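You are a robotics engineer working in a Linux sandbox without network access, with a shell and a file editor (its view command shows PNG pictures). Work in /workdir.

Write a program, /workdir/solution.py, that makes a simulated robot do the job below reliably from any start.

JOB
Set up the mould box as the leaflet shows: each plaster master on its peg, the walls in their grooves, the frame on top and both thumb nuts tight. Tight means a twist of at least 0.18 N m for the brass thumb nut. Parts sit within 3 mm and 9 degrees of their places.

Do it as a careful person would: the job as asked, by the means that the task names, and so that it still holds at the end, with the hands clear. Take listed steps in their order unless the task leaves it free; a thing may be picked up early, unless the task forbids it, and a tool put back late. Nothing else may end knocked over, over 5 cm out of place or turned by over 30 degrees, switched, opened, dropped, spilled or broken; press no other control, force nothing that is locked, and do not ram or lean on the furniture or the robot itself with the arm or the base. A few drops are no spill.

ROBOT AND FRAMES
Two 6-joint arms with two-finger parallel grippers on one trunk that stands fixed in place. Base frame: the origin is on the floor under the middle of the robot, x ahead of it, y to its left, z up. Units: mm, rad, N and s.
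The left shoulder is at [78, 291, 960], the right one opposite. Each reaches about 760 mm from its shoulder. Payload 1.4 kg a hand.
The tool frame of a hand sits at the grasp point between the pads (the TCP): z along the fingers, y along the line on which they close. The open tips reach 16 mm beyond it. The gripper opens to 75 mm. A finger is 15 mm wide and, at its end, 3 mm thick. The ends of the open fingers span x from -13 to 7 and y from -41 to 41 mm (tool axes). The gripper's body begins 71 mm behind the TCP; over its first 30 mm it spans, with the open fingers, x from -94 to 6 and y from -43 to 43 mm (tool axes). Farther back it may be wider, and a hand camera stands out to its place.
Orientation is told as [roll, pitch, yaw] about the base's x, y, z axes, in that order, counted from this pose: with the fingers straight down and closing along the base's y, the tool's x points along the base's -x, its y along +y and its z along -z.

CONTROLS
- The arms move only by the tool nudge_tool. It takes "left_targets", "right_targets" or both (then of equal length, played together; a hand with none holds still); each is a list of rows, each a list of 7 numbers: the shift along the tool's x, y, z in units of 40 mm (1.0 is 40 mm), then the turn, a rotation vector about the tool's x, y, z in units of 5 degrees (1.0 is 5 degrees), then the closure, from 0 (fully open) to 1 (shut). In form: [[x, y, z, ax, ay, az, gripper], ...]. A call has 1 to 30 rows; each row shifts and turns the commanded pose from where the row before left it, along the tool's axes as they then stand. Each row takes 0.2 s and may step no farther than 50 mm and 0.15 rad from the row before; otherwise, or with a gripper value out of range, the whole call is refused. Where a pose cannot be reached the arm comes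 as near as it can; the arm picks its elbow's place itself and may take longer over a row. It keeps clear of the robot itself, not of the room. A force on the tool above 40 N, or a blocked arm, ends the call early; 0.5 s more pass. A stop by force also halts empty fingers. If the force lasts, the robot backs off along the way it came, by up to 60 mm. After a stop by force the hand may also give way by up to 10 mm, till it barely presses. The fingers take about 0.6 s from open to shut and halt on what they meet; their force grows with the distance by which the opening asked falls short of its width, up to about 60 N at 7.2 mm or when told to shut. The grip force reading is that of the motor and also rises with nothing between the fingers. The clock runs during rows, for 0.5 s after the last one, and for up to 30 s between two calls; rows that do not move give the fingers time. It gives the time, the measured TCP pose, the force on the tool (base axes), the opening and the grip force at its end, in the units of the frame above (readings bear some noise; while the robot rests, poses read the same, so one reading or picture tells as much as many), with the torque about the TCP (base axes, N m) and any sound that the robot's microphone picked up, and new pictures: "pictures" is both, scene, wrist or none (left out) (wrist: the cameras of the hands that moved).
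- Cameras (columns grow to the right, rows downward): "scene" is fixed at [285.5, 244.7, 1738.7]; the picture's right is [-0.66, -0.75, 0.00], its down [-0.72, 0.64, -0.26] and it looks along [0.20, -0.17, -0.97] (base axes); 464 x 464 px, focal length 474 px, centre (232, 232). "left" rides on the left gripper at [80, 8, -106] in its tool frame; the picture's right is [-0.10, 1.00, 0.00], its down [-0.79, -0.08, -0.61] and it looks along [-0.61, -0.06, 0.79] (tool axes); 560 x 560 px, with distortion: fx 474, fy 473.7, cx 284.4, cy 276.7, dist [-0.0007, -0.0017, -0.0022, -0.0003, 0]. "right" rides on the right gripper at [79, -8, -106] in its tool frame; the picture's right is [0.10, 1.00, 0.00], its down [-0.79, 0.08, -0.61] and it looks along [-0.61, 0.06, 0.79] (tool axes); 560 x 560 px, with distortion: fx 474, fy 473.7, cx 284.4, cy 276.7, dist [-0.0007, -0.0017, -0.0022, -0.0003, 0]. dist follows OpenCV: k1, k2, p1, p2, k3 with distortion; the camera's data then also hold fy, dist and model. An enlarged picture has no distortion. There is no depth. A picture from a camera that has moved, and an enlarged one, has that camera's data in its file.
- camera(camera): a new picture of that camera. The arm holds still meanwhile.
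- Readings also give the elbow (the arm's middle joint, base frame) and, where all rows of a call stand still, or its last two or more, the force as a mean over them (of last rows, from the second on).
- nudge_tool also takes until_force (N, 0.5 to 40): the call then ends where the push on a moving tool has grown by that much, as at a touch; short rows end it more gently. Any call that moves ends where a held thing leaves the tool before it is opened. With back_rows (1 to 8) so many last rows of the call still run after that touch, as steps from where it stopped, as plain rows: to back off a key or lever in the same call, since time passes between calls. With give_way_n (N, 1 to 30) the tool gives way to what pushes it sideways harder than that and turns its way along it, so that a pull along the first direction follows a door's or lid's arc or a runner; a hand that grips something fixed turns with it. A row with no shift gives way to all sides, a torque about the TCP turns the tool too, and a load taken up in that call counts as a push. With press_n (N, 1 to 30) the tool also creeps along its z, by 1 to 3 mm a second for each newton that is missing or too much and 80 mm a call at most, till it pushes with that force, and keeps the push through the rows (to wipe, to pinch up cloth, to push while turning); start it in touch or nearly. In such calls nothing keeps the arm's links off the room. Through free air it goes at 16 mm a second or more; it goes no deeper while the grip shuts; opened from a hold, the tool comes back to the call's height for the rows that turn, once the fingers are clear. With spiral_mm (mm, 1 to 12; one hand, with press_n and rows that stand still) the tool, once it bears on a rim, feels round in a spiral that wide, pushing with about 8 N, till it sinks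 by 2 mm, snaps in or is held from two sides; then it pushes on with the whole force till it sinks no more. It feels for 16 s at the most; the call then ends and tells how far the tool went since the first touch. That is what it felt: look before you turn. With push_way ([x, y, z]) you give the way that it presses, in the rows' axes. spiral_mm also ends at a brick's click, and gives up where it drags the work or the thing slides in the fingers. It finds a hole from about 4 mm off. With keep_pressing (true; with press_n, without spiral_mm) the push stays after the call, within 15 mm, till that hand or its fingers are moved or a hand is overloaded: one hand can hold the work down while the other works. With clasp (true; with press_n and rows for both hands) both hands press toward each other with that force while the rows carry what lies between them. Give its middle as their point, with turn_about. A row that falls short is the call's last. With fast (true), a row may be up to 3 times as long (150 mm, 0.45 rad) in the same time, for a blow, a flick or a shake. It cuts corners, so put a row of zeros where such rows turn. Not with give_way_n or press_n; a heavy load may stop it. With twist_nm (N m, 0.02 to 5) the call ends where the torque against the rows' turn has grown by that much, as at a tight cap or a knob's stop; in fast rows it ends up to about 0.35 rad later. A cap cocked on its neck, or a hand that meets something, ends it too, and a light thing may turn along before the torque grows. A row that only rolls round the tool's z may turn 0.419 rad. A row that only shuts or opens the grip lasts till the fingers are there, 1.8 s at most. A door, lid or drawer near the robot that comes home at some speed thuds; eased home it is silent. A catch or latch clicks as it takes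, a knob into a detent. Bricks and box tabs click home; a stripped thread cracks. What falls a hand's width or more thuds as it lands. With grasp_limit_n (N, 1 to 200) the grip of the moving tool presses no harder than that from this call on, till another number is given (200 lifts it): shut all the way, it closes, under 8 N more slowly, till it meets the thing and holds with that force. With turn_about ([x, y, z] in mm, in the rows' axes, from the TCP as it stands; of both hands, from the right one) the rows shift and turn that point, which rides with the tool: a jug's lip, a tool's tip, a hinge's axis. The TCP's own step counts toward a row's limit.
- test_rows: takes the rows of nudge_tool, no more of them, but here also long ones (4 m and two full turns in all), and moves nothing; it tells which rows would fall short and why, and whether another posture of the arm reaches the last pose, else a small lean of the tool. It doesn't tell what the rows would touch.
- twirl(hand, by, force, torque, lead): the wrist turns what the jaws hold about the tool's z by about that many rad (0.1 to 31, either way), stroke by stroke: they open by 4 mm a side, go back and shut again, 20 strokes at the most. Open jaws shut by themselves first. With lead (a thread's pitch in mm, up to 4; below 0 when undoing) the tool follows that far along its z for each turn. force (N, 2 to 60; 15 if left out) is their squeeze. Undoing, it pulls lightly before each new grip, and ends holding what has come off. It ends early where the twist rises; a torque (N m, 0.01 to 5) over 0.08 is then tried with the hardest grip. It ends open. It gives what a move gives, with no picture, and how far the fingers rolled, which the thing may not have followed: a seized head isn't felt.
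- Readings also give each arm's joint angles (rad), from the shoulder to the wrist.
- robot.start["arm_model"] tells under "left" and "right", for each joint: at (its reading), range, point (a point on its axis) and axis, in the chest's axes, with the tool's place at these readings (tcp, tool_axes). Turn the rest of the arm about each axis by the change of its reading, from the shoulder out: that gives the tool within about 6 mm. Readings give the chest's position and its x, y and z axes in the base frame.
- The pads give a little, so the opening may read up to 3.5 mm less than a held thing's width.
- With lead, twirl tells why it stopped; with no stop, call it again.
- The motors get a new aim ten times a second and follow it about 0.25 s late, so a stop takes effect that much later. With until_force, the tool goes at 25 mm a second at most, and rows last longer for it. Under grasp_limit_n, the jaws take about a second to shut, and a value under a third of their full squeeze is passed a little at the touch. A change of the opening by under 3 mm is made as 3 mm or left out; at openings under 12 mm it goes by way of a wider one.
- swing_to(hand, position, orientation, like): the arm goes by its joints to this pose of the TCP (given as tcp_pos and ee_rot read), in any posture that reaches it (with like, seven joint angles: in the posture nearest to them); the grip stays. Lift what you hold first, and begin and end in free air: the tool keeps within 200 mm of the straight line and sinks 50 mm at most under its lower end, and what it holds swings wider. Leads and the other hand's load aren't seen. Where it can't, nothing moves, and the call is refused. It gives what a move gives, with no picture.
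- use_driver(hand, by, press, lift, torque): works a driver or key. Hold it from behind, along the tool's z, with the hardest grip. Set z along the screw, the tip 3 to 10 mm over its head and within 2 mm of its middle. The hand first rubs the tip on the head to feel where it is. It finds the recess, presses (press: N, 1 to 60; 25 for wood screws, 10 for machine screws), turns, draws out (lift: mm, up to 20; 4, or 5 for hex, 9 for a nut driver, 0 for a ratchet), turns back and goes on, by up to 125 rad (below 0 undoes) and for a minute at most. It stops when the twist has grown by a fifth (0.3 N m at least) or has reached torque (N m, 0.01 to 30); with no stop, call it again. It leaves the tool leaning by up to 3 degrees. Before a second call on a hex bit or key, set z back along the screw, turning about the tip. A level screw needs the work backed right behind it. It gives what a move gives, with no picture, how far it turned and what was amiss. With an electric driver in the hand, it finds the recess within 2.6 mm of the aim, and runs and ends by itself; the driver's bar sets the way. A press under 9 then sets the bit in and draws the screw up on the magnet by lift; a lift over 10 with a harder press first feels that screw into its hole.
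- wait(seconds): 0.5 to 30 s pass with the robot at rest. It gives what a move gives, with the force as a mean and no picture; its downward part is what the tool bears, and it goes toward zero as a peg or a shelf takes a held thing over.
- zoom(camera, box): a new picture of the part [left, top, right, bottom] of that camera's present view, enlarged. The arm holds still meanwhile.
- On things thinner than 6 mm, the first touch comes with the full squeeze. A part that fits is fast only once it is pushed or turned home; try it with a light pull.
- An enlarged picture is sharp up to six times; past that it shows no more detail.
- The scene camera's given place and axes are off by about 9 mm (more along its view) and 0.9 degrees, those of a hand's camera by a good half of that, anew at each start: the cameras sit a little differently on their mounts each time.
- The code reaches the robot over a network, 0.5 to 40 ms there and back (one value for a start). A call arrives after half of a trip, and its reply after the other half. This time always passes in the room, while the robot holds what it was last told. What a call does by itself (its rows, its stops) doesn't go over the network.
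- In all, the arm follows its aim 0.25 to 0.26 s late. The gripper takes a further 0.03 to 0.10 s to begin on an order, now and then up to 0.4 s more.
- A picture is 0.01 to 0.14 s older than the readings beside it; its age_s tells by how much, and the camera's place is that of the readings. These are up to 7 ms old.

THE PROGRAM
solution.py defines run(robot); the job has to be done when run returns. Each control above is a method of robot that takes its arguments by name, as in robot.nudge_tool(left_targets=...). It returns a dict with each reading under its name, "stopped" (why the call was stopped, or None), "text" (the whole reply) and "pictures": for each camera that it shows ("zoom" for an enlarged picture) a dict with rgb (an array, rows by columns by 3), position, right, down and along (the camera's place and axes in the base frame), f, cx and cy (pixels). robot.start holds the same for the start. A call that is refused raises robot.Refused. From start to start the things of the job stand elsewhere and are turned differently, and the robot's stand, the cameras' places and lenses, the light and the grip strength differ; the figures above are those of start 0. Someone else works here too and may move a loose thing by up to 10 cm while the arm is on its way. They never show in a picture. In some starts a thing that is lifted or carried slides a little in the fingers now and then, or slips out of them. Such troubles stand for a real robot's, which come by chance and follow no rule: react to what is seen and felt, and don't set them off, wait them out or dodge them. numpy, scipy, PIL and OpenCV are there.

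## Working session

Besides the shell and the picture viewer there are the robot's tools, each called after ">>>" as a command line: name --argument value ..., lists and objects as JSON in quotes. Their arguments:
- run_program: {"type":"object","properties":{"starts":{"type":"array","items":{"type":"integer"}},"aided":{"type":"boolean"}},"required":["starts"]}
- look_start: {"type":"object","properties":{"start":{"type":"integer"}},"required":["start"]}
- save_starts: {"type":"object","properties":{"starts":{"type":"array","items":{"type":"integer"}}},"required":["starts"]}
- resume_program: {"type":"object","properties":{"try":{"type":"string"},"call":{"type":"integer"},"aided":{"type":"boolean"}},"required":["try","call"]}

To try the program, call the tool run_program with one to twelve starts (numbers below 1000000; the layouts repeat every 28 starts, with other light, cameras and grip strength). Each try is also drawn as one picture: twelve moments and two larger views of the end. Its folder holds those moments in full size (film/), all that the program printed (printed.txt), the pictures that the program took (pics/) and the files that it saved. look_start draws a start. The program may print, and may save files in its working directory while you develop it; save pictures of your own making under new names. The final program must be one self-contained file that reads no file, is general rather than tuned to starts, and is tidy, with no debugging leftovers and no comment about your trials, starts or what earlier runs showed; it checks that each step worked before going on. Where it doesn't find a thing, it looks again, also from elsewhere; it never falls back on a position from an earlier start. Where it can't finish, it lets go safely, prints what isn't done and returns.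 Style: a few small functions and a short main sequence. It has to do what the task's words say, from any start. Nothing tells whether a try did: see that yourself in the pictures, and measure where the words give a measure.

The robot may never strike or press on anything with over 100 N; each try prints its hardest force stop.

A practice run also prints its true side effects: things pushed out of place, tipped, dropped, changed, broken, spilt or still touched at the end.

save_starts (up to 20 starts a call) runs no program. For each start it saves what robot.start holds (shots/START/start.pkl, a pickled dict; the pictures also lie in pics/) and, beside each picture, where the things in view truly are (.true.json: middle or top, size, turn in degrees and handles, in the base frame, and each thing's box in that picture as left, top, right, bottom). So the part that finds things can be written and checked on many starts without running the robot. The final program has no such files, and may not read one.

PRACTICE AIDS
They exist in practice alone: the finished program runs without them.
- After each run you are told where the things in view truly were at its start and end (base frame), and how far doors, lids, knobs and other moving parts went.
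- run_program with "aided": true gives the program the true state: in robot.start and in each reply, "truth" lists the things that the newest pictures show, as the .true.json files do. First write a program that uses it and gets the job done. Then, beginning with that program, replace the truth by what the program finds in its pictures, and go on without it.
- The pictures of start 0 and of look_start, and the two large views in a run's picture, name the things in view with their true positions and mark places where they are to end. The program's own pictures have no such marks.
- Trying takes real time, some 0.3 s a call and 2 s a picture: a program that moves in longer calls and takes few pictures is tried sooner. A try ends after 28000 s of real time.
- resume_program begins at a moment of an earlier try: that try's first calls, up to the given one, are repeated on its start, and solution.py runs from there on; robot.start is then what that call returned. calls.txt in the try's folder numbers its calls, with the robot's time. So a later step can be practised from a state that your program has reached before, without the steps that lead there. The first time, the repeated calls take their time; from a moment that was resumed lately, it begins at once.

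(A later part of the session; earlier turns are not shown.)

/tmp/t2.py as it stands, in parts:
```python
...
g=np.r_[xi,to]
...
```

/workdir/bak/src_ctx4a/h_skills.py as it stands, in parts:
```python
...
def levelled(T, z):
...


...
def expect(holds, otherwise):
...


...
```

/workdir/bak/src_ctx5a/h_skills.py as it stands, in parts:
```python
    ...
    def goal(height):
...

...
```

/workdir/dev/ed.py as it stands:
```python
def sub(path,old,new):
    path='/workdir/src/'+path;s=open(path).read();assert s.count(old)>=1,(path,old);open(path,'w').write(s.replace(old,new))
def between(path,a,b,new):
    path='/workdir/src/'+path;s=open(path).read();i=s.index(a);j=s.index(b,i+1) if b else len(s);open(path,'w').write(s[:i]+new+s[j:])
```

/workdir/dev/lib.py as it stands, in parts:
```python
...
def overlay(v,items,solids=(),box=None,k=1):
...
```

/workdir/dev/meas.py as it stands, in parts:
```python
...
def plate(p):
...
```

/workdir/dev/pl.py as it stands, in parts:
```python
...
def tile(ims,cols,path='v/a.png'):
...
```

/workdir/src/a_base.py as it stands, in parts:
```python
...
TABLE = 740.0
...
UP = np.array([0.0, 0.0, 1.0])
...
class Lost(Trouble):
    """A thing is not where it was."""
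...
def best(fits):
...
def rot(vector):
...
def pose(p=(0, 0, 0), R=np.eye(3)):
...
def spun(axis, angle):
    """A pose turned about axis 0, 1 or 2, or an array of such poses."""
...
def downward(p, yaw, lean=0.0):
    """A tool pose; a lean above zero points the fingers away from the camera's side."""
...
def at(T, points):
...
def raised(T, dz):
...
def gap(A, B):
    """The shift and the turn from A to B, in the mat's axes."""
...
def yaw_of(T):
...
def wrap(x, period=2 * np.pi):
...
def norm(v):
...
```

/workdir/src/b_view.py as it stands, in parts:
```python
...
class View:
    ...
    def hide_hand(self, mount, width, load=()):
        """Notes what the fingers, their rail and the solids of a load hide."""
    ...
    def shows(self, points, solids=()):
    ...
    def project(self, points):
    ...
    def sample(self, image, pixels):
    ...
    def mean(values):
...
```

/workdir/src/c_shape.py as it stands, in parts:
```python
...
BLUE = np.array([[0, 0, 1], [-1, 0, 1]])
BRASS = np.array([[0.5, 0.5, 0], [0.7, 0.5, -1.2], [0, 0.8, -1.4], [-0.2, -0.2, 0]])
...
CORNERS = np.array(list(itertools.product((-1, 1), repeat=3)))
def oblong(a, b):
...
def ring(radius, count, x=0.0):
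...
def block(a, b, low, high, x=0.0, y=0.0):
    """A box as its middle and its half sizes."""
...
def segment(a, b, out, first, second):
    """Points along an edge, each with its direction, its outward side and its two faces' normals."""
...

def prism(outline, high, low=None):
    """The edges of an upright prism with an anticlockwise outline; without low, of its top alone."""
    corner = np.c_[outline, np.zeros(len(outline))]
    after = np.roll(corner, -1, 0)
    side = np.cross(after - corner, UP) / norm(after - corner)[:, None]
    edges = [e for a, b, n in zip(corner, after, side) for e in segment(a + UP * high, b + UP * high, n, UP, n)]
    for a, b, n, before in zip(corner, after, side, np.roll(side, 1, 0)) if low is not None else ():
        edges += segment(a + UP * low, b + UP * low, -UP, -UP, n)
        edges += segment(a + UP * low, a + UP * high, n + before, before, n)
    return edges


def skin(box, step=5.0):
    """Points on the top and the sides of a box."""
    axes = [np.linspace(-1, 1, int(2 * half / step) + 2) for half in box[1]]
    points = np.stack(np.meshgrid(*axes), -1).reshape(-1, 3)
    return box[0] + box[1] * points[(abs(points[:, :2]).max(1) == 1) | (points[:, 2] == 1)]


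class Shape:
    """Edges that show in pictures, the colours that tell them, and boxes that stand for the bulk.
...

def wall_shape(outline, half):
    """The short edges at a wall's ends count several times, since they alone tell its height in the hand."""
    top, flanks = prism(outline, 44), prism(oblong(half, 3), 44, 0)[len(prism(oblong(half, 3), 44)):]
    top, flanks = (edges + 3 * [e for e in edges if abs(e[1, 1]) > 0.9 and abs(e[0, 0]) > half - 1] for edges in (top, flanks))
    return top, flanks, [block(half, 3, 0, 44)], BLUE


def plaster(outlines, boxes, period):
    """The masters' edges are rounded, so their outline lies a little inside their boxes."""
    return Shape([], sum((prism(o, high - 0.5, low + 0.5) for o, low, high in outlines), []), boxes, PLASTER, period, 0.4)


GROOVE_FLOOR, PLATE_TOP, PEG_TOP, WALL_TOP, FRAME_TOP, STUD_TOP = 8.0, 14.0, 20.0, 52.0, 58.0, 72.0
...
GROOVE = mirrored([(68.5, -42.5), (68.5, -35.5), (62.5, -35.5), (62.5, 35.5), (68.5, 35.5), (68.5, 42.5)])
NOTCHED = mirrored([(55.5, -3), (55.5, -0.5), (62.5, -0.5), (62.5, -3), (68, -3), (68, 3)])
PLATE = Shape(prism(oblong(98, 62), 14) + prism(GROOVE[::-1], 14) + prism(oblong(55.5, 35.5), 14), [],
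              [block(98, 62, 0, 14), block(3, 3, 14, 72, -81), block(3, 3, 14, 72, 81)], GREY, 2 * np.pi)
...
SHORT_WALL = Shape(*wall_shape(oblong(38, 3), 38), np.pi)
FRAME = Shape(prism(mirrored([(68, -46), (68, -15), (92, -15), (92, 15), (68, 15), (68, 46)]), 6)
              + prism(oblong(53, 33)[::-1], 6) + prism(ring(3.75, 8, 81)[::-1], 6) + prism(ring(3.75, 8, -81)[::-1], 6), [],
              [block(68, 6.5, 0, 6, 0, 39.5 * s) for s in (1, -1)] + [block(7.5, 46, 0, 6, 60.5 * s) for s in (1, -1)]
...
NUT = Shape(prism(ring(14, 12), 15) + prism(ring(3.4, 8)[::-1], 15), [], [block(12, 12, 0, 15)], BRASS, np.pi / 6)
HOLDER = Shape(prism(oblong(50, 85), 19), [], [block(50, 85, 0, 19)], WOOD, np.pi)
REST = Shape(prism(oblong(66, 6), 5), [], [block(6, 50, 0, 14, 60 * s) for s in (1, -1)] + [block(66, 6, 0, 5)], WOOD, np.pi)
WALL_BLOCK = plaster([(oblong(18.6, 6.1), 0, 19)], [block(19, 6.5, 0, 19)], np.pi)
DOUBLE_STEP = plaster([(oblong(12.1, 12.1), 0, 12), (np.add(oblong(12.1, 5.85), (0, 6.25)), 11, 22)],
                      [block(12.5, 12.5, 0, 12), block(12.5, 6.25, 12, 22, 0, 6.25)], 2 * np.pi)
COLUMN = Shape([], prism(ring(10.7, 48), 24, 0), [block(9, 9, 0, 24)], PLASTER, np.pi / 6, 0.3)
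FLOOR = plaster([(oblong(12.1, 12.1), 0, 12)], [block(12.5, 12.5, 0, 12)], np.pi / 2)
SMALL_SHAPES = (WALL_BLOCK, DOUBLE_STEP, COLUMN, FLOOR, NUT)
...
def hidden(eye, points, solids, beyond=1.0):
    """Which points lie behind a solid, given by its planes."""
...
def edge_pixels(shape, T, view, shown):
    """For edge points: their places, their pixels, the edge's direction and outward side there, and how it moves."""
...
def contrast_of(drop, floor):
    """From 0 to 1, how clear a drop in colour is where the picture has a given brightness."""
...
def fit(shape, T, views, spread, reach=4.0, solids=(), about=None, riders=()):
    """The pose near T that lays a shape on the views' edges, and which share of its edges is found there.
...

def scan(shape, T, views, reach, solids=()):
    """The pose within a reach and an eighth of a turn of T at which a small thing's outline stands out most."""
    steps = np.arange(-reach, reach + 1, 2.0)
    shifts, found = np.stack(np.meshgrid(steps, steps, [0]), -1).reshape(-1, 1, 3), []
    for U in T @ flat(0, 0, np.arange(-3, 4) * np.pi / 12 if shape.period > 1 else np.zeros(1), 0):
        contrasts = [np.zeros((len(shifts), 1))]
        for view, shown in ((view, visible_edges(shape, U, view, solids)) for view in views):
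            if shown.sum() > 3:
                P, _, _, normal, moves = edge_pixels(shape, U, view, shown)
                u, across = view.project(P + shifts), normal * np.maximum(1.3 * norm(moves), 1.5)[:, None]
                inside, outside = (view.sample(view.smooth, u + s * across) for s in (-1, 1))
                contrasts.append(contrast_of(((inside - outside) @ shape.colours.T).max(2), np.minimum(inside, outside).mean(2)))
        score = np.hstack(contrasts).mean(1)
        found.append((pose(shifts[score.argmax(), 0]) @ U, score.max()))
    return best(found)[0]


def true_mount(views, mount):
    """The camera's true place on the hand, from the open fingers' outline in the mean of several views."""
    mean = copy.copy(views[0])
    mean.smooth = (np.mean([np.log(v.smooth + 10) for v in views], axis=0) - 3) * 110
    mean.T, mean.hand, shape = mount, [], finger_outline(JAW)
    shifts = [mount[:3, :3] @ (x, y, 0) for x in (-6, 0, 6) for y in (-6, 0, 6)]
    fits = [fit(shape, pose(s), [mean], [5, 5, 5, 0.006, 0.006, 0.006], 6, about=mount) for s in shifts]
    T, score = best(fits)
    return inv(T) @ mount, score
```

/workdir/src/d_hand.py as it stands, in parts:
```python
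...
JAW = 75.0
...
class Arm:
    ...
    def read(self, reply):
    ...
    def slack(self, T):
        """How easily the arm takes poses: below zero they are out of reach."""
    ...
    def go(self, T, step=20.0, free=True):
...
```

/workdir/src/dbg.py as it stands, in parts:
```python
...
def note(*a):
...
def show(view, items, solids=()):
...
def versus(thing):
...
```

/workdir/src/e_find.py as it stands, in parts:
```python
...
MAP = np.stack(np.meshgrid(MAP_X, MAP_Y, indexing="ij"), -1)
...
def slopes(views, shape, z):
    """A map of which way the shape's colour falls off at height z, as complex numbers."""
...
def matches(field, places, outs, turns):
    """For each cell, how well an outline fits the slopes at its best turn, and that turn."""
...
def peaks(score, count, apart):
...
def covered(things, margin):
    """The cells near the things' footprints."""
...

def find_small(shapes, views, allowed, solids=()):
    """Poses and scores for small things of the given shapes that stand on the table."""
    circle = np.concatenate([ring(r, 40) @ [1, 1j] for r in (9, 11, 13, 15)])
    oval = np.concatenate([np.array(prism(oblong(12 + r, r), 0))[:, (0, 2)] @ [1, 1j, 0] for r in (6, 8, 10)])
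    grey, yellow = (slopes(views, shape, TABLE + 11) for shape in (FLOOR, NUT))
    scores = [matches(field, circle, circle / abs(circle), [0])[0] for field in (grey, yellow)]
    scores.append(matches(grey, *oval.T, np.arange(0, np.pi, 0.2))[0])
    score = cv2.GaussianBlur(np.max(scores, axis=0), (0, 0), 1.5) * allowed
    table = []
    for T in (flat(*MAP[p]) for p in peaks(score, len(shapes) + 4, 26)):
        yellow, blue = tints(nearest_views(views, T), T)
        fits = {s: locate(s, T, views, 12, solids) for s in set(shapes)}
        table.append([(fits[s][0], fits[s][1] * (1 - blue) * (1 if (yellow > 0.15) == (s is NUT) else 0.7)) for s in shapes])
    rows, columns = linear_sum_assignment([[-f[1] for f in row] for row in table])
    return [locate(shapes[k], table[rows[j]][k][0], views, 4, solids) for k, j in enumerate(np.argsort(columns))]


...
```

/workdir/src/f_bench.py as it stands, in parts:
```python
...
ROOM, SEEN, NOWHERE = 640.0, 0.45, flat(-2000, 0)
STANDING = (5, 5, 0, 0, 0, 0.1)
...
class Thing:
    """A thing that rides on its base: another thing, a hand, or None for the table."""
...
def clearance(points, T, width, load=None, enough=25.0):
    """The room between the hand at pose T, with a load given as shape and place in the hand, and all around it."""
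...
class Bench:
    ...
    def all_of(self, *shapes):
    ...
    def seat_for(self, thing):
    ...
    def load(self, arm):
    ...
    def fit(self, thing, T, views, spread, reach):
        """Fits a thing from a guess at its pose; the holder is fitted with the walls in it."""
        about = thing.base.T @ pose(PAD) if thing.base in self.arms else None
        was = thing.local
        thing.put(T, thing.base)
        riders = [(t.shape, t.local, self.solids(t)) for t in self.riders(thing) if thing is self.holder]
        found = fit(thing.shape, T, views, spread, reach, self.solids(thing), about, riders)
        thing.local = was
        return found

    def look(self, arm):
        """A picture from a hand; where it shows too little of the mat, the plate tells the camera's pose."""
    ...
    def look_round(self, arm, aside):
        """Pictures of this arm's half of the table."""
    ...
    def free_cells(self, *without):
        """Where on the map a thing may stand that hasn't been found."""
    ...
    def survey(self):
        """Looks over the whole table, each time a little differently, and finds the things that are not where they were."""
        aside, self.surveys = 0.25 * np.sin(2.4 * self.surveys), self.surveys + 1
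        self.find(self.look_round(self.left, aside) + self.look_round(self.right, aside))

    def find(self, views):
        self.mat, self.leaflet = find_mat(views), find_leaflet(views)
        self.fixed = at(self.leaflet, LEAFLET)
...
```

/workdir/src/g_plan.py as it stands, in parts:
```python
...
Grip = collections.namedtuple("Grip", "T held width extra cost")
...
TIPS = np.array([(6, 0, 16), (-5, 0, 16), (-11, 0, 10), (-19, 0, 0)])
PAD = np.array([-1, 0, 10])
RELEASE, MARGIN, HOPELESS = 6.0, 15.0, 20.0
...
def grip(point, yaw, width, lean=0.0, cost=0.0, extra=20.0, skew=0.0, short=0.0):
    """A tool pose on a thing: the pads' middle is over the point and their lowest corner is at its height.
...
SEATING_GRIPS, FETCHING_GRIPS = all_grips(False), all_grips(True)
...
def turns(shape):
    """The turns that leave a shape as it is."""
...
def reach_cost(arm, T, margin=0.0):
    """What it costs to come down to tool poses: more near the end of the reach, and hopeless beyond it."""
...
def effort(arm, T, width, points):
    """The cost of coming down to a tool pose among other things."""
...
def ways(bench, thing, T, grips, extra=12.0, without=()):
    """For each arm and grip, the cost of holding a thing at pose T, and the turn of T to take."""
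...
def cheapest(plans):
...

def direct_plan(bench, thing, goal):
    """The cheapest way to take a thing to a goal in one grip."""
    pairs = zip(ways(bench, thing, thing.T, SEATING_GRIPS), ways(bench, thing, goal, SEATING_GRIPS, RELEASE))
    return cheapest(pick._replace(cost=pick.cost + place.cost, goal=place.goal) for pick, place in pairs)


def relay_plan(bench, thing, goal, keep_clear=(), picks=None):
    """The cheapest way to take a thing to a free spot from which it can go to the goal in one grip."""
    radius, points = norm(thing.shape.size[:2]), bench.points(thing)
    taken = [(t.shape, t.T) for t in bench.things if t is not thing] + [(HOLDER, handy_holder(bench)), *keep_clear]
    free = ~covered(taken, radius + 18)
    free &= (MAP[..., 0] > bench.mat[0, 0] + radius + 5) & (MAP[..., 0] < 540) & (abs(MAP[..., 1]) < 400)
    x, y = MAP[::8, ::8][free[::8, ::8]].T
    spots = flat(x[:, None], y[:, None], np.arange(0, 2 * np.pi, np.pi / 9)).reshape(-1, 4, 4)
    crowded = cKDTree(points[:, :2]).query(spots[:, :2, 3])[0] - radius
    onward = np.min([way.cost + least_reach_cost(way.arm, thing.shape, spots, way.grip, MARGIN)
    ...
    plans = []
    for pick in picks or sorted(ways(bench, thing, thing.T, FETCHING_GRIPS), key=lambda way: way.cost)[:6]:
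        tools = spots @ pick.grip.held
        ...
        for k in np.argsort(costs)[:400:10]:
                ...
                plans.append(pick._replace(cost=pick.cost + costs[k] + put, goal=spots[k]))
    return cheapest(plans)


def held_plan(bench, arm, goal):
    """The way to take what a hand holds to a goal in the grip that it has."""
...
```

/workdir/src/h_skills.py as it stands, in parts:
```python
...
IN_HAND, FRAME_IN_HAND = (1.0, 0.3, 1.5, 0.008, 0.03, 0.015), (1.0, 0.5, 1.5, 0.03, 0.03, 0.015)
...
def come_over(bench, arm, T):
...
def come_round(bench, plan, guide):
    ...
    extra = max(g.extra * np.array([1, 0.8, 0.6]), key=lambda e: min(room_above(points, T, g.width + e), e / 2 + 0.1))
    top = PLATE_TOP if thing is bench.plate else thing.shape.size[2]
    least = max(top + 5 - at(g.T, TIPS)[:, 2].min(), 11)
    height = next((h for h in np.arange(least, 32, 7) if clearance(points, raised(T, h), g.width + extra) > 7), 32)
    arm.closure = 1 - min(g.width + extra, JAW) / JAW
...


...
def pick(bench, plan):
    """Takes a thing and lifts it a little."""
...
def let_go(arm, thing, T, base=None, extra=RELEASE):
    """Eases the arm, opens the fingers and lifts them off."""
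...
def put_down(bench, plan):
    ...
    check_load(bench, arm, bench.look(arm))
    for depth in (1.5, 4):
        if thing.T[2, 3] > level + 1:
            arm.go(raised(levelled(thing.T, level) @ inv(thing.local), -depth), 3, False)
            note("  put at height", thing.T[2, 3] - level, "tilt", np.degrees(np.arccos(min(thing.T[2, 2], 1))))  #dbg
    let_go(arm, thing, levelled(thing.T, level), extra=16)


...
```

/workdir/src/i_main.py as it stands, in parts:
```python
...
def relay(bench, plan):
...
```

View /workdir/v/a.png

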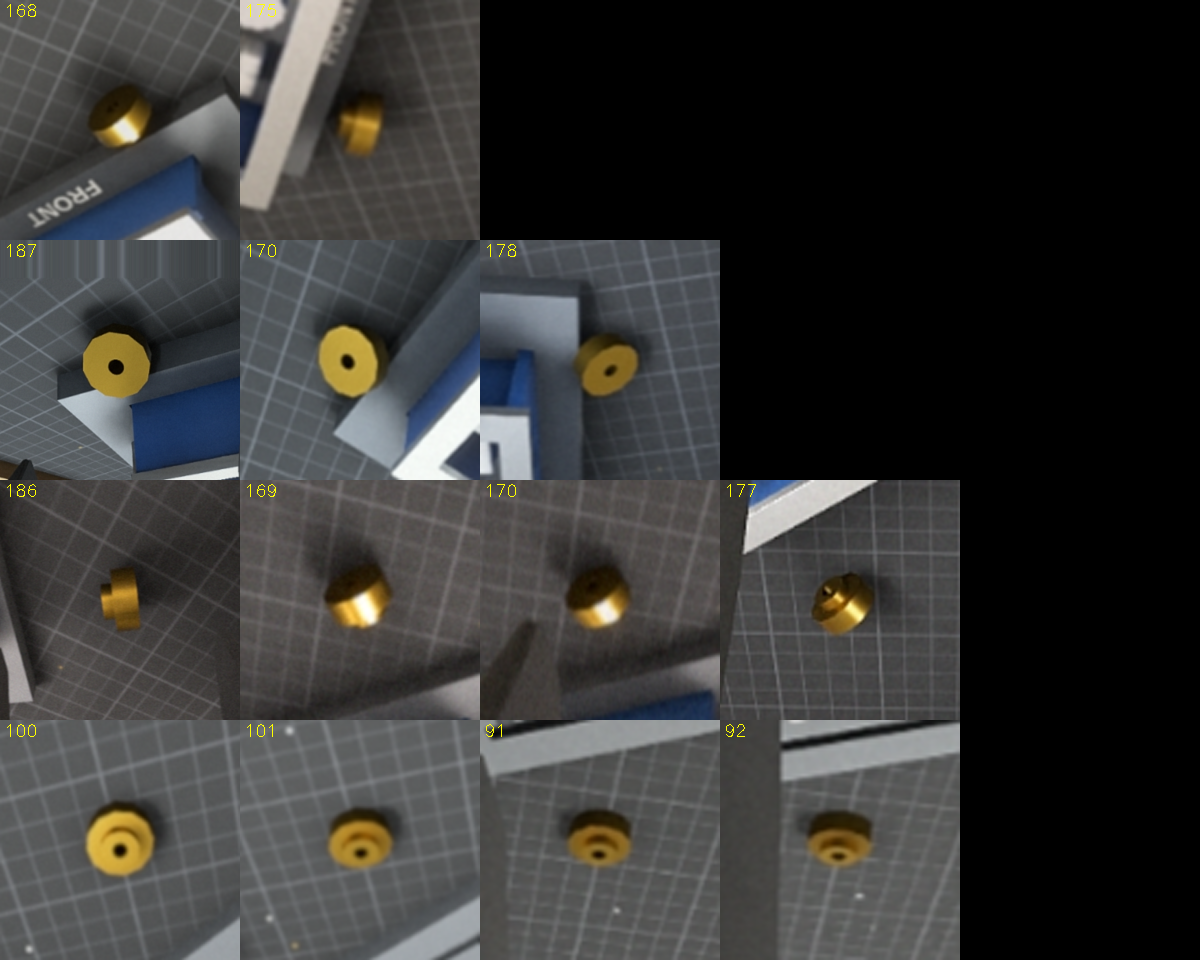

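```bash
cd /workdir && cp -r src /tmp/src_before_drop && cat > /tmp/p1.py <<'EOF'
exec(open('/workdir/dev/ed.py').read())
between('c_shape.py','def scan(','def true_mount','''def stands_out(shape, T, shifts, views, solids):
    """Pose T after that of the shifts at which the shape's outline stands out most, and how much it does."""
    contrasts = [np.zeros((len(shifts), 1))]
    for view, shown in ((view, visible_edges(shape, T, view, solids)) for view in views):
        if shown.sum() > 3:
            P, _, _, normal, moves = edge_pixels(shape, T, view, shown)
            u, across = view.project(P + shifts[:, None]), normal * np.maximum(1.3 * norm(moves), 1.5)[:, None]
            inside, outside = (view.sample(view.smooth, u + s * across) for s in (-1, 1))
            contrasts.append(contrast_of(((inside - outside) @ shape.colours.T).max(2), np.minimum(inside, outside).mean(2)))
    score = np.hstack(contrasts).mean(1)
    return pose(shifts[score.argmax()]) @ T, score.max()


def scan(shape, T, views, reach, solids=()):
    """The pose within a reach and an eighth of a turn of T at which a small thing stands out most."""
    steps = np.arange(-reach, reach + 1, 2.0)
    shifts = np.array(list(itertools.product(steps, steps, [0])))
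    yaws = np.arange(-3, 4) * np.pi / 12 if shape.period > 1 else [0]
    return best(stands_out(shape, pose(T[:3, 3], rot(UP * yaw) @ T[:3, :3]), shifts, views, solids) for yaw in yaws)[0]


''')
between('e_find.py','def find_small(','    table = []','''def blobs(views, shape, z):
    """A map of how much each cell looks like the middle of a small thing of the shape's colour at height z."""
    circle = np.concatenate([ring(r, 40) @ [1, 1j] for r in (9, 11, 13, 15)])
    oval = np.concatenate([np.array(prism(oblong(12 + r, r), 0))[:, (0, 2)] @ [1, 1j, 0] for r in (6, 8, 10)])
    field = slopes(views, shape, z)
    score = matches(field, circle, circle / abs(circle), [0])[0]
    return score if shape is NUT else np.maximum(score, matches(field, *oval.T, np.arange(0, np.pi, 0.2))[0])


def find_small(shapes, views, allowed, solids=()):
    """Poses and scores for small things of the given shapes that stand on the table."""
    score = cv2.GaussianBlur(np.maximum(blobs(views, FLOOR, TABLE + 11), blobs(views, NUT, TABLE + 11)), (0, 0), 1.5) * allowed
''')
sub('f_bench.py','''        about = thing.base.T @ pose(PAD) if thing.base in self.arms else None
''','''        about = thing.base.T @ pose(PAD) if thing.base in self.arms else levelled(T, T[2, 3])
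''')
sub('f_bench.py','''finds the things that are not where they were."""
        aside, self.surveys = 0.25 * np.sin(2.4 * self.surveys), self.surveys + 1
        self.find(self.look_round(self.left, aside) + self.look_round(self.right, aside))
''','''finds the things that are not where they were."""
        aside, self.surveys = 0.25 * np.sin(2.4 * self.surveys), self.surveys + 1
        views = self.look_round(self.left, aside) + self.look_round(self.right, aside)
        self.find(views)
        return views
''')
sub('g_plan.py','''    """The cheapest way to take a thing to a free spot from which it can go to the goal in one grip."""''',
'''    """The cheapest way to take a thing to a free spot from which it can go to the goal in one grip.

    The goals of the picks, if such are given, tell how the thing is to be held over the spot.
    """''')
between('g_plan.py','    for pick in picks or sorted(','    return cheapest(plans)\n\n\ndef held_plan','''    for pick in picks or [way._replace(goal=np.eye(4)) for way in cheapest_few(ways(bench, thing, thing.T, FETCHING_GRIPS), 6)]:
        tools = spots @ pick.goal @ pick.grip.held
        costs = onward + reach_cost(pick.arm, tools) + abs(wrap(yaw_of(tools) - yaw_of(pick.start @ pick.grip.held))) / 3
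        for k in np.argsort(costs)[:400:10]:
            put = effort(pick.arm, tools[k], pick.grip.width + RELEASE, points)
            if put < HOPELESS:
                plans.append(pick._replace(cost=pick.cost + costs[k] + put, goal=spots[k] @ pick.goal))
''')
sub('g_plan.py','''def direct_plan(''','''def cheapest_few(plans, count):
    return sorted((plan for plan in plans if plan.cost < HOPELESS), key=lambda plan: plan.cost)[:count]


def direct_plan(''')
sub('h_skills.py','''    top = PLATE_TOP if thing is bench.plate else thing.shape.size[2]
    least = max(top + 5 - at(g.T, TIPS)[:, 2].min(), 11)
''','''    top = TABLE + PLATE_TOP if thing is bench.plate else at(thing.T, thing.shape.skin)[:, 2].max()
    least = max(top + 5 - at(T, TIPS)[:, 2].min(), 11)
''')
sub('h_skills.py','''    for depth in (1.5, 4):
        if thing.T[2, 3] > level + 1:
            arm.go(raised(levelled(thing.T, level) @ inv(thing.local), -depth), 3, False)
''','''    landed = pose((*thing.T[:2, 3], level), plan.goal[:3, :3])
    for depth in (1.5, 4):
        if thing.T[2, 3] > level + 1:
            arm.go(raised(landed @ inv(thing.local), -depth), 3, False)
''')
sub('h_skills.py','''    let_go(arm, thing, levelled(thing.T, level), extra=16)''','''    let_go(arm, thing, pose((*thing.T[:2, 3], level), plan.goal[:3, :3]), extra=16)''')
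EOF
python3 /tmp/p1.py && cat > src/h_zz_fallen.py <<'EOF'


# ---------------------------------------------------------------- fallen things

EXTENTS = {WALL_BLOCK: (38, 13, 19), DOUBLE_STEP: (25, 25, 22), COLUMN: (21, 21, 24), FLOOR: (25, 25, 12), NUT: (27, 27, 15)}
RESTS = np.r_[spun(0, np.arange(4) * np.pi / 2), spun(1, np.array([0.5, -0.5]) * np.pi)]
FINE_STEPS = np.array(list(itertools.product(np.arange(-9, 10, 3.0), repeat=3)))
FREELY = (4, 4, 4, 0.2, 0.2, 0.2)


def middle_of(shape):
    return UP * shape.size[2] / 2


def corners_of(shape):
    return middle_of(shape) + CORNERS * EXTENTS[shape] / 2


def pinches(shape):
    """Grips across each of a small thing's axes, from all round it and at three depths."""
    return [Grip(T, T, width, 16, short / 4)
            for width, axes in zip(EXTENTS[shape], (spun(2, np.pi / 2), np.eye(4), spun(0, np.pi / 2)))
            for flip in (0, np.pi) for angle in np.arange(36) * np.pi / 18 for short in (0, 4, 8)
            for T in [pose(middle_of(shape)) @ axes @ spun(1, angle) @ spun(2, flip) @ pose(-PAD - UP * short)]]


def postures(pick):
    """The pick with each pose over a spot from which the thing comes to rest on a face; the more upright, the cheaper."""
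    shape, held = pick.thing.shape, pick.grip.held
    for rest, short in itertools.product(RESTS, (0, -0.17, 0.17, -0.35, 0.35)):
        U = rest @ pose(R=rot(held[:3, 1] * short)) @ pose(-middle_of(shape))
        tool = U @ held
        if tool[2, 2] < -0.75 and abs(tool[2, 1]) < 0.3:
            lowest = min(at(U, corners_of(shape))[:, 2].min(), at(tool, TIPS)[:, 2].min() - 2)
            yield pick._replace(cost=pick.cost + 25 * (1 - rest[2, 2]) + 9 * abs(short), goal=raised(U, -lowest))


def righting_plan(bench, thing, picks):
    """The best way to put a small thing on a free spot, as nearly upright as one of the picks can."""
    options = sorted((option for pick in picks for option in postures(pick)), key=lambda option: option.cost)
    levels = [list(group)[:8] for _, group in itertools.groupby(options, lambda option: option.cost // 25)]
    return relay_plan(bench, thing, bench.plate.T @ bench.seat_for(thing), picks=sum(levels, [])) if options else cheapest([])


def pinch_ways(bench, thing):
    tops = thing.T[2, :3] @ turns(thing.shape)[:, :3, :3]
    grips = [g for g in pinches(thing.shape) if ((tops @ g.T[:3, 2] < -0.7) & (abs(tops @ g.T[:3, 1]) < 0.6)).any()]
    return cheapest_few(ways(bench, thing, thing.T, {thing.shape: grips}), len(grips))


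def look_closely(bench, point):
    """Pictures of a point from near by, from sides as different as the free hands reach."""
    points, solids, options, chosen = bench.points(), bench.solids(), [], []
    for arm, yaw, lean, back in itertools.product(bench.arms, np.arange(-6, 7) * 0.45, (0, 0.3, 0.6), (70, 120, 180)):
        T = downward(point, yaw, lean) @ pose(-UP * back)
        eye = (T @ arm.mount)[:3, 3]
        if not bench.load(arm) and arm.slack(T) > 10 and clearance(points, T, JAW) > 20:
            blocked = hidden(eye, point + CORNERS * 5, solids).mean()
            options.append((arm, T, (eye - point) / norm(eye - point), back / 300 + blocked + abs(lean - 0.3) / 5))
    for _ in range(min(4, len(options))):
        chosen.append(max(options, key=lambda o: min([norm(o[2] - c[2]) for c in chosen] + [0.8]) - o[3]))
    views = []
    for arm, T, _, _ in sorted(chosen, key=lambda o: (o[0].side, yaw_of(o[1]))):
        come_over(bench, arm, raised(T, -55))
        views.append(bench.look(arm))
    return views


def socket_shows(T, views, solids):
    """Above zero if a master's socket shows where pose T has it, below zero if it ought to but doesn't."""
    points = at(T, np.c_[np.r_[ring(2, 8), ring(5.6, 8)], np.zeros(16)])
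    facing = [v for v in views if (T[:3, 3] - v.T[:3, 3]) @ T[:3, 2] > 0.2 * norm(T[:3, 3] - v.T[:3, 3]) and v.shows(points, solids).all()]
    greys = [v.sample(v.rgb, v.project(points)).mean(1) for v in facing]
    return np.mean([min(1 - grey[:8].mean() / grey[8:].mean(), 0.4) - 0.15 for grey in greys] or [0])


def find_lying(shape, point, views, solids):
    """The pose and the score of a small thing that lies any way up near a point."""
    centred = pose(middle_of(shape))

    def refined(T):
        T, score = fit(shape, T, views, FREELY, 3, solids, T @ centred)
        sunk = max(TABLE - 2.5 - at(T, shape.edges[:, 0])[:, 2].min(), 0)
        return T, score - sunk / 10 + 0.03 * T[2, 2] + (shape is not NUT) * socket_shows(T, views, solids)

    poses = [pose(point) @ spun(2, yaw) @ spun(0, tilt) @ spun(2, turn) @ inv(centred)
             for tilt in np.arange(7) * np.pi / 6 for turn in np.arange(0, shape.period - 0.01, np.pi / 2)
             for yaw in np.arange(0, 2 * np.pi if 0 < tilt < 3 else min(shape.period, np.pi / 2), np.pi / 12)]
    likely = sorted((stands_out(shape, T, FINE_STEPS, views, solids) for T in poses), key=lambda found: -found[1])[:16]
    T = best(refined(T) for T, _ in likely)[0]
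    return best(refined(T @ centred @ rest @ inv(centred)) for rest in [*RESTS, spun(1, np.pi)])


def likely_spots(bench, thing, views, near=None):
    """Points at which the views show something like a small thing, on the table or on top of other things."""
    tops = np.full(MAP.shape[:2], TABLE)
    for t in (t for t in bench.things if t is not thing):
        for middle, half in t.shape.boxes:
            x, y, z = at(t.T, middle)
            tops = np.maximum(tops, (z + half[2]) * (abs((MAP - (x, y)) @ t.T[:2, :2]) < half[:2] + 2).all(2))
    allowed = bench.free_cells(*bench.things) & ~covered([(t.shape, t.T) for t in bench.all_of(*SMALL_SHAPES) if t is not thing and t.seat is None], 4)
    if near is not None:
        allowed &= norm(MAP - near[:2]) < 40
    heights, supports = TABLE + np.array([10, 18, 26, 34, 44, 66]), cv2.dilate(tops, np.ones((9, 9)))
    scores = np.array([cv2.GaussianBlur(blobs(views, thing.shape, z), (0, 0), 1.5) * allowed * (z > tops + 3) * (z < supports + 21) for z in heights])
    return [np.r_[MAP[p], heights[scores[(..., *p)].argmax()]] for p in peaks(scores.max(0), 4, 26)]


def inspect(bench, thing, spot):
    """Looks from near by how a small thing lies at a spot; tells whether it does."""
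    thing.put(NOWHERE)
    views = look_closely(bench, spot)
    T, score = find_lying(thing.shape, likely_spots(bench, thing, views, spot)[0], views, bench.solids()) if views else (None, 0)
    note("INSPECT", thing.name, spot, score, *(() if T is None else ("tilt", np.degrees(np.arccos(T[2, 2])), at(T, middle_of(thing.shape)) - [-12.3, 15.3, 0], versus(Thing(thing.name, thing.shape, T)))))  #dbg
    if score > SEEN:
        for view in views: show(view, [(thing.shape, T)], bench.solids())  #dbg
        thing.put(T)
    return score > SEEN


def set_upright(bench, thing, views):
    """Finds a small thing that may have fallen, and tips it from face to face till it stands on the table."""
    if not any(inspect(bench, thing, spot) for spot in likely_spots(bench, thing, views)):
        return
    for _ in range(6):
        if thing.T[2, 2] > 0.99 and thing.T[2, 3] < TABLE + 2.5:
            return thing.put(levelled(thing.T, TABLE))
        relay(bench, righting_plan(bench, thing, pinch_ways(bench, thing)))
        expect(inspect(bench, thing, at(thing.T, middle_of(thing.shape))), f"the {thing.name} rolled away", Lost)
    raise Lost(f"the {thing.name} will not stand upright")
EOF
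grep -n "^NUT" src/c_shape.py; cat dev/sim.py | head -60; cat dev/t19.py | head -60
```

```text
96:NUT = Shape(prism(ring(14, 12), 15) + prism(ring(3.4, 8)[::-1], 15), [], [block(12, 12, 0, 15)], BRASS, np.pi / 6)
# a bench from the true state, without a robot
exec(open('/workdir/dev/lib.py').read());exec(open('/workdir/dev/truth.py').read())
OFF=np.array([-12.3,15.3])
def ideal(name):
    a=Arm.__new__(Arm);a.name=name;a.side=1 if name=='left' else -1;a.error=np.zeros(15);a.error[6:8]=OFF;a.width=75.;a.failed=[];a.q=a.joints(downward((240,380*a.side,960),0))[0];return a
def bench_of(s,tr=None):
    b=Bench.__new__(Bench);b.arms=b.left,b.right=ideal('left'),ideal('right');tr=tr or truth(s)
    b.things=[Thing(n,sh,NOWHERE) for n,sh in KINDS];b.plate,b.holder,b.rest,b.frame=b.things[:4];b.pulled=b.station_cost=0.
    def P(t,z=TABLE): return flat(*(t['centre'][:2]+OFF),np.radians(t.get('yaw',0)),z)
    def F(k): return [t for t in tr if k in t['name']]
    b.plate.put(P(F('plate')[0]))
    fr=(F('clamping')+F('rest'))[0];b.rest.put(P(fr));b.frame.put(P(fr,TABLE+14))
    W=F('mould wall');pl=np.array([t['centre'][:2] for t in W])+OFF;L=np.array(['long' in t['name'] for t in W]);x,y=pl[L].mean(0)-pl[~L].mean(0)
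    b.holder.put(flat(*pl.mean(0),np.arctan2(-x,y)))
    for w,y in zip(b.all_of(LONG_WALL,SHORT_WALL),SLOTS): w.put(b.holder.T@flat(0,y,0,SLOT_FLOOR),b.holder)
    for k,sh in zip(('wall block','double step','column','floor sq','nut'),SMALL_SHAPES):
        for t,th in zip(F(k),b.all_of(sh)): th.put(P(t))
    near=min(t.T[0,3] for t in b.things if t.T[0,3]>0);b.mat=np.array([[300 if near>335 else 250 if near>285 else 200,-440],[750,610.]])
    far=max(t.T[0,3]+t.shape.size[1] for t in b.things);b.leaflet=flat(max(far+15,b.mat[0,0]+360),170);b.fixed=at(b.leaflet,LEAFLET)
    return b
# Monte-Carlo of the planner: t19.py first last
exec(open('/workdir/dev/t2.py').read().split("if __name__")[0])
E=[[a.error for a in restore(None,f).arms] for f in sorted(glob.glob('/workdir/runs/03[345]_*/ck_62.pkl'))]
def case(seed):
    r=np.random.default_rng(seed);b=bench_of(seed%28)
    for a,e in zip(b.arms,E[r.integers(len(E))]): a.error=e.copy()
    S=flat(450,150,0,0)@flat(*r.normal(0,8,2),r.normal(0,.02),0)@flat(-450,-150,0,0)
    for t in b.things:
        if t.base is None: t.put(S@t.T)
    for t in b.small(): t.put(t.T@flat(0,0,r.uniform(0,7),0))
    tag=''
    if seed>=28:
        t=b.small()[r.integers(6)]
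        for _ in range(100):
            a=r.uniform(0,7);T=flat(*(r.uniform(40,100)*np.array([np.cos(a),np.sin(a)])),0,0)@t.T
            if T[0,3]>150 and norm(b.points(t)[:,:2]-T[:2,3]).min()>35 and not any(room_beside(u.shape,u.T,T[None,:3,3])<20 for u in b.things if u is not t) and T[0,3]<690: t.put(T);tag=nm(t)+d(T);break
    return b,tag
if __name__=='__main__':
  for s in (range(int(sys.argv[1]),int(sys.argv[2])) if len(sys.argv)==3 else map(int,sys.argv[1].split(','))):
    b,tag=case(s);trial('%d %s'%(s,tag),b)
```

```bash
cd /workdir && cat > dev/t25.py <<'EOF'
exec(open('/workdir/dev/lib.py').read())
def hole(z, way): return [np.array([*edge[:3], way * UP, way * UP]) for edge in prism(ring(3.4, 8)[::-1], z)]
top=prism(ring(14, 12), 15)
NEW=Shape(top + hole(15, 1) + hole(0, -1), prism(ring(14, 12), 15, 5)[len(top):] + prism(ring(7.5, 12), 5, 0)[24:], [block(11, 11, 5, 15), block(6, 6, 0, 5)], BRASS, np.pi / 6)
print(len(top),len(prism(ring(7.5, 12), 5)),len(NEW.edges))
ims=[];D=[]
for R in sorted(glob.glob('/workdir/runs/043_*')):
    rows=[]
    for f in sorted(glob.glob(R+'/o*.pkl')):
        for s,T,m in pickle.load(open(f,'rb')):
            if s=='NUT':
                n=int(os.path.basename(f)[1:4]);v=load(R,n);v.hide_hand(v.d['mount'],v.width)
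                held=v.width<30;kw=dict(about=v.d['tool']@pose(PAD)) if held else {}
                a,sa=fit(NUT,T,[v],IN_HAND if held else STANDING,3,**kw);b,sb=fit(NEW,T,[v],IN_HAND if held else STANDING,3,**kw)
                rows.append([held,T[2,3]>790,sa,sb,*(v.d['tool'][:3,:3].T@gap(a,b)[:3])])
                if len(rows) in (1,3,14): c=v.project(T[None,:3,3])[0];ims.append(overlay(v,[(NEW,b)],(),(c[0]-75,c[1]-85,150),1.4))
    r=np.array(rows)
    print(R[-2:],*[(r[m,2:].mean(0),r[m,3].min().round(2),abs(r[m,4:]).max().round(1)) for m in (r[:,0]==1,(r[:,0]==0)&(r[:,1]==0),(r[:,0]==0)&(r[:,1]==1)) if m.any()])
tile(ims[:24],6)
EOF
python3 dev/t25.py 2>&1 | sed 's/array//g; s/np.float64//g'
```

```text
48 24 244
53 (([ 0.72,  0.68,  0.  ,  0.  , -0.  ]), (0.56), (0.2)) (([ 0.84,  0.79, -0.  , -0.01, -0.  ]), (0.7), (0.1)) (([ 0.82,  0.73, -0.04,  0.01,  0.  ]), (0.62), (0.1))
55 (([ 0.84,  0.79, -0.06, -0.  ,  0.05]), (0.66), (0.3)) (([ 0.95,  0.86, -0.  , -0.01, -0.  ]), (0.84), (0.0)) (([ 0.8 ,  0.77, -0.1 ,  0.02,  0.  ]), (0.72), (0.2))
65 (([ 0.78,  0.75, -0.25,  0.01,  0.23]), (0.64), (0.5)) (([ 0.91,  0.82, -0.02, -0.01,  0.  ]), (0.72), (0.0)) (([ 0.86,  0.8 , -0.04, -0.  ,  0.  ]), (0.64), (0.1))
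66 (([ 0.83,  0.79,  0.01,  0.02, -0.  ]), (0.66), (0.2)) (([ 0.95,  0.87,  0.01,  0.02, -0.  ]), (0.85), (0.0)) (([ 0.91,  0.83,  0.01, -0.  ,  0.  ]), (0.8), (0.0))
67 (([ 0.85,  0.8 , -0.11, -0.  ,  0.1 ]), (0.66), (0.2)) (([ 0.95,  0.84, -0.01, -0.01, -0.  ]), (0.82), (0.1)) (([ 0.98,  0.88, -0.03,  0.01, -0.  ]), (0.88), (0.0))
68 (([ 0.78,  0.75, -0.07,  0.01,  0.07]), (0.52), (0.3)) (([ 0.96,  0.85,  0.  , -0.  ,  0.  ]), (0.83), (0.0)) (([ 0.86,  0.79,  0.  ,  0.  , -0.  ]), (0.72), (0.0))
69 (([ 0.83,  0.79,  0.12,  0.  , -0.12]), (0.72), (0.3)) (([ 0.92,  0.84,  0.01,  0.01, -0.  ]), (0.83), (0.0)) (([ 0.88,  0.82, -0.03,  0.01,  0.  ]), (0.79), (0.1))
70 (([ 0.82,  0.78, -0.17, -0.01,  0.16]), (0.74), (0.6)) (([0.93, 0.83, 0.01, 0.  , 0.  ]), (0.79), (0.0)) (([ 0.88,  0.81,  0.  , -0.  , -0.  ]), (0.69), (0.1))
71 (([ 0.86,  0.81, -0.1 ,  0.  ,  0.1 ]), (0.73), (0.3)) (([ 0.94,  0.84, -0.  ,  0.  ,  0.  ]), (0.81), (0.0)) (([ 0.79,  0.73, -0.03,  0.01,  0.  ]), (0.62), (0.1))
72 (([ 0.82,  0.78, -0.12,  0.  ,  0.11]), (0.65), (0.3)) (([ 0.94,  0.83, -0.01,  0.01, -0.  ]), (0.79), (0.0)) (([ 0.85,  0.77, -0.04,  0.  ,  0.  ]), (0.69), (0.1))
```

View /workdir/v/a.png

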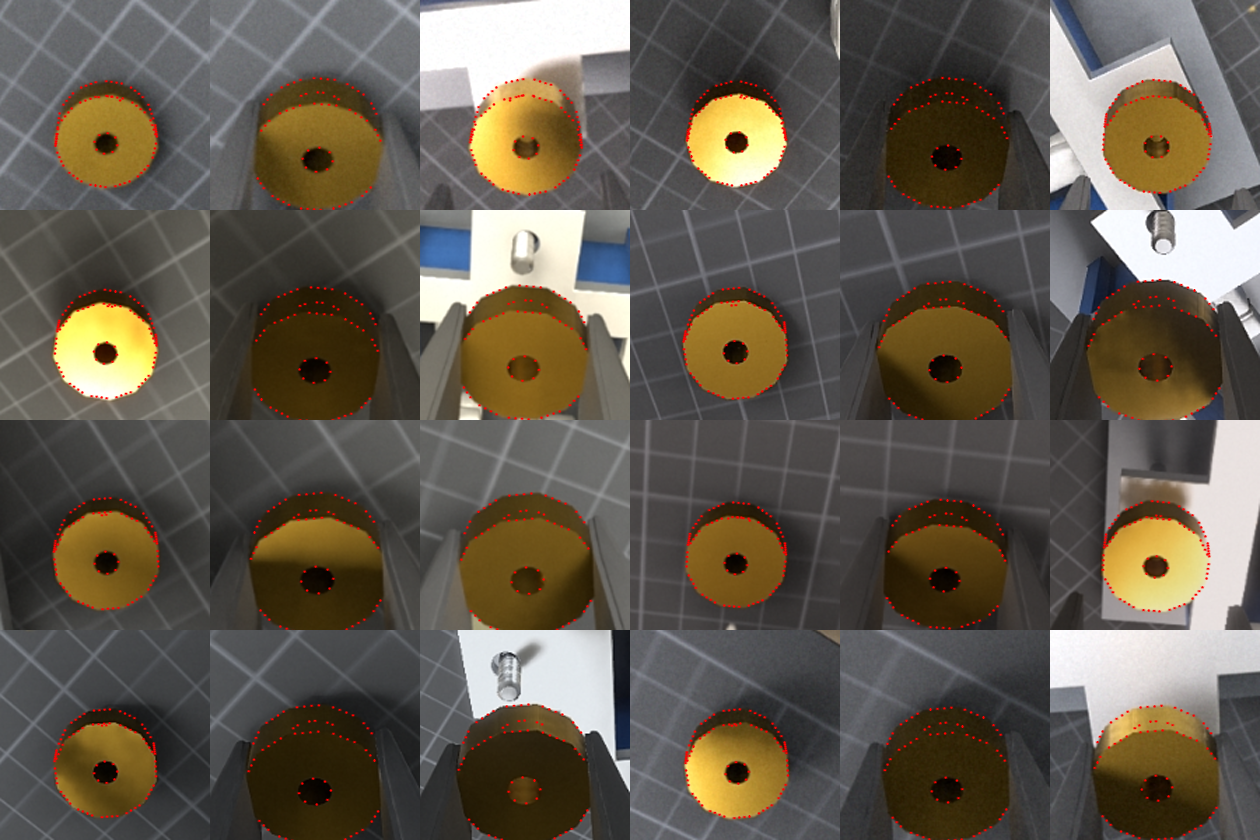

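```bash
cd /workdir && cat > /tmp/p2.py <<'EOF'
exec(open('/workdir/dev/ed.py').read())
sub('c_shape.py','''NUT = Shape(prism(ring(14, 12), 15) + prism(ring(3.4, 8)[::-1], 15), [], [block(12, 12, 0, 15)], BRASS, np.pi / 6)''',
'''NUT = Shape(prism(ring(14, 12), 15) + bore(3.4, 15, UP) + bore(3.4, 0, -UP), flanks(ring(14, 12), 15, 5) + flanks(ring(7.5, 12), 5, 0),
            [block(12, 12, 3, 15), block(6, 6, 0, 5)], BRASS, np.pi / 6)''')
between('c_shape.py','def prism(','def skin(','''def sides_of(outline):
    """The ends and the outward normal of each side of an anticlockwise outline."""
    corner = np.c_[outline, np.zeros(len(outline))]
    after = np.roll(corner, -1, 0)
    return corner, after, np.cross(after - corner, UP) / norm(after - corner)[:, None]


def lid(outline, high):
    """The top edges of an upright prism."""
    return [e for a, b, n in zip(*sides_of(outline)) for e in segment(a + UP * high, b + UP * high, n, UP, n)]


def flanks(outline, high, low):
    """The foot edges and the upright edges of such a prism."""
    corner, after, side = sides_of(outline)
    return [e for a, b, n, before in zip(corner, after, side, np.roll(side, 1, 0))
            for e in segment(a + UP * low, b + UP * low, -UP, -UP, n) + segment(a + UP * low, a + UP * high, n + before, before, n)]


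def prism(outline, high, low):
    return lid(outline, high) + flanks(outline, high, low)


def bore(radius, z, facing):
    return [np.array([*edge[:3], facing, facing]) for edge in lid(ring(radius, 8)[::-1], z)]


''')
between('c_shape.py','def wall_shape(','def plaster(','''def wall_shape(outline, half):
    """The short edges at a wall's ends count several times, since they alone tell its height in the hand."""
    top, rim = (edges + 3 * [e for e in edges if abs(e[1, 1]) > 0.9 and abs(e[0, 0]) > half - 1]
                for edges in (lid(outline, 44), flanks(oblong(half, 3), 44, 0)))
    return top, rim, [block(half, 3, 0, 44)], BLUE


''')
sub('c_shape.py','Shape(prism(oblong(98, 62), 14) + prism(GROOVE[::-1], 14) + prism(oblong(55.5, 35.5), 14)','Shape(lid(oblong(98, 62), 14) + lid(GROOVE[::-1], 14) + lid(oblong(55.5, 35.5), 14)')
sub('c_shape.py','FRAME = Shape(prism(mirrored','FRAME = Shape(lid(mirrored')
sub('c_shape.py','+ prism(oblong(53, 33)[::-1], 6) + prism(ring(3.75, 8, 81)[::-1], 6) + prism(ring(3.75, 8, -81)[::-1], 6)','+ lid(oblong(53, 33)[::-1], 6) + lid(ring(3.75, 8, 81)[::-1], 6) + lid(ring(3.75, 8, -81)[::-1], 6)')
sub('c_shape.py','NUT = Shape(prism(ring(14, 12), 15)','NUT = Shape(lid(ring(14, 12), 15)')
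sub('c_shape.py','Shape(prism(oblong(50, 85), 19)','Shape(lid(oblong(50, 85), 19)')
sub('c_shape.py','Shape(prism(oblong(66, 6), 5)','Shape(lid(oblong(66, 6), 5)')
sub('e_find.py','np.array(prism(oblong(12 + r, r), 0))','np.array(lid(oblong(12 + r, r), 0))')
EOF
python3 /tmp/p2.py; grep -n "prism(" src/*.py | cut -c1-150
cat > dev/e21.py <<'EOF'
STATES = {"67": ("043_start67", [("thumb nut", 397, 175, 754)]), "3": ("044_start3", [("wall block", 334, 449, 747), ("column", 370, 333, 752), ("double step", 266, 381, 751), ("floor square", 272, 121, 746), ("thumb nut", 343, 50, 747)])}
def last_ck(run):
    return max(int(f[3:-4]) for f in os.listdir("/workdir/runs/" + run) if f.startswith("ck_"))
EOF
for r in 043_start67 037_start57 035_start47; do grep -E "TROUBLE|CHECKPOINT" runs/$r/log.txt | tail -12 | tr '\n' ';'; echo; done; tail -3 runs/044_start3/calls.txt
```

```text
src/c_shape.py:59:def prism(outline, high, low):
src/c_shape.py:96:    return Shape([], sum((prism(o, high - 0.5, low + 0.5) for o, low, high in outlines), []), boxes, PLASTER, period, 0.4)
src/c_shape.py:118:COLUMN = Shape([], prism(ring(10.7, 48), 24, 0), [block(9, 9, 0, 24)], PLASTER, np.pi / 6, 0.3)
427 CHECKPOINT trouble;492 CHECKPOINT survey;532 CHECKPOINT picked thumb nut;546 CHECKPOINT seated;546 TROUBLE a part can't be found;546 CHECKPOINT trouble;610 CHECKPOINT survey;610 TROUBLE a part can't be found;610 CHECKPOINT trouble;670 CHECKPOINT survey;670 TROUBLE a part can't be found;670 CHECKPOINT trouble;
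476 CHECKPOINT picked thumb nut;478 TROUBLE the left hand lost its load or met something;478 CHECKPOINT trouble;542 CHECKPOINT survey;546 TROUBLE the thumb nut is not where it was;546 CHECKPOINT trouble;608 CHECKPOINT survey;615 TROUBLE the thumb nut is not where it was;615 CHECKPOINT trouble;679 CHECKPOINT survey;684 TROUBLE the thumb nut is not where it was;684 CHECKPOINT trouble;
588 CHECKPOINT picked short wall;603 CHECKPOINT seated;617 CHECKPOINT picked frame;635 CHECKPOINT seated;645 CHECKPOINT picked thumb nut;662 CHECKPOINT seated;673 CHECKPOINT picked thumb nut;675 TROUBLE the left hand lost its load or met something;675 CHECKPOINT trouble;739 CHECKPOINT survey;744 TROUBLE the thumb nut is not where it was;744 CHECKPOINT trouble;
314 471.6 s nudge_tool
315 472.3 s swing_to
316 472.3 s camera
```

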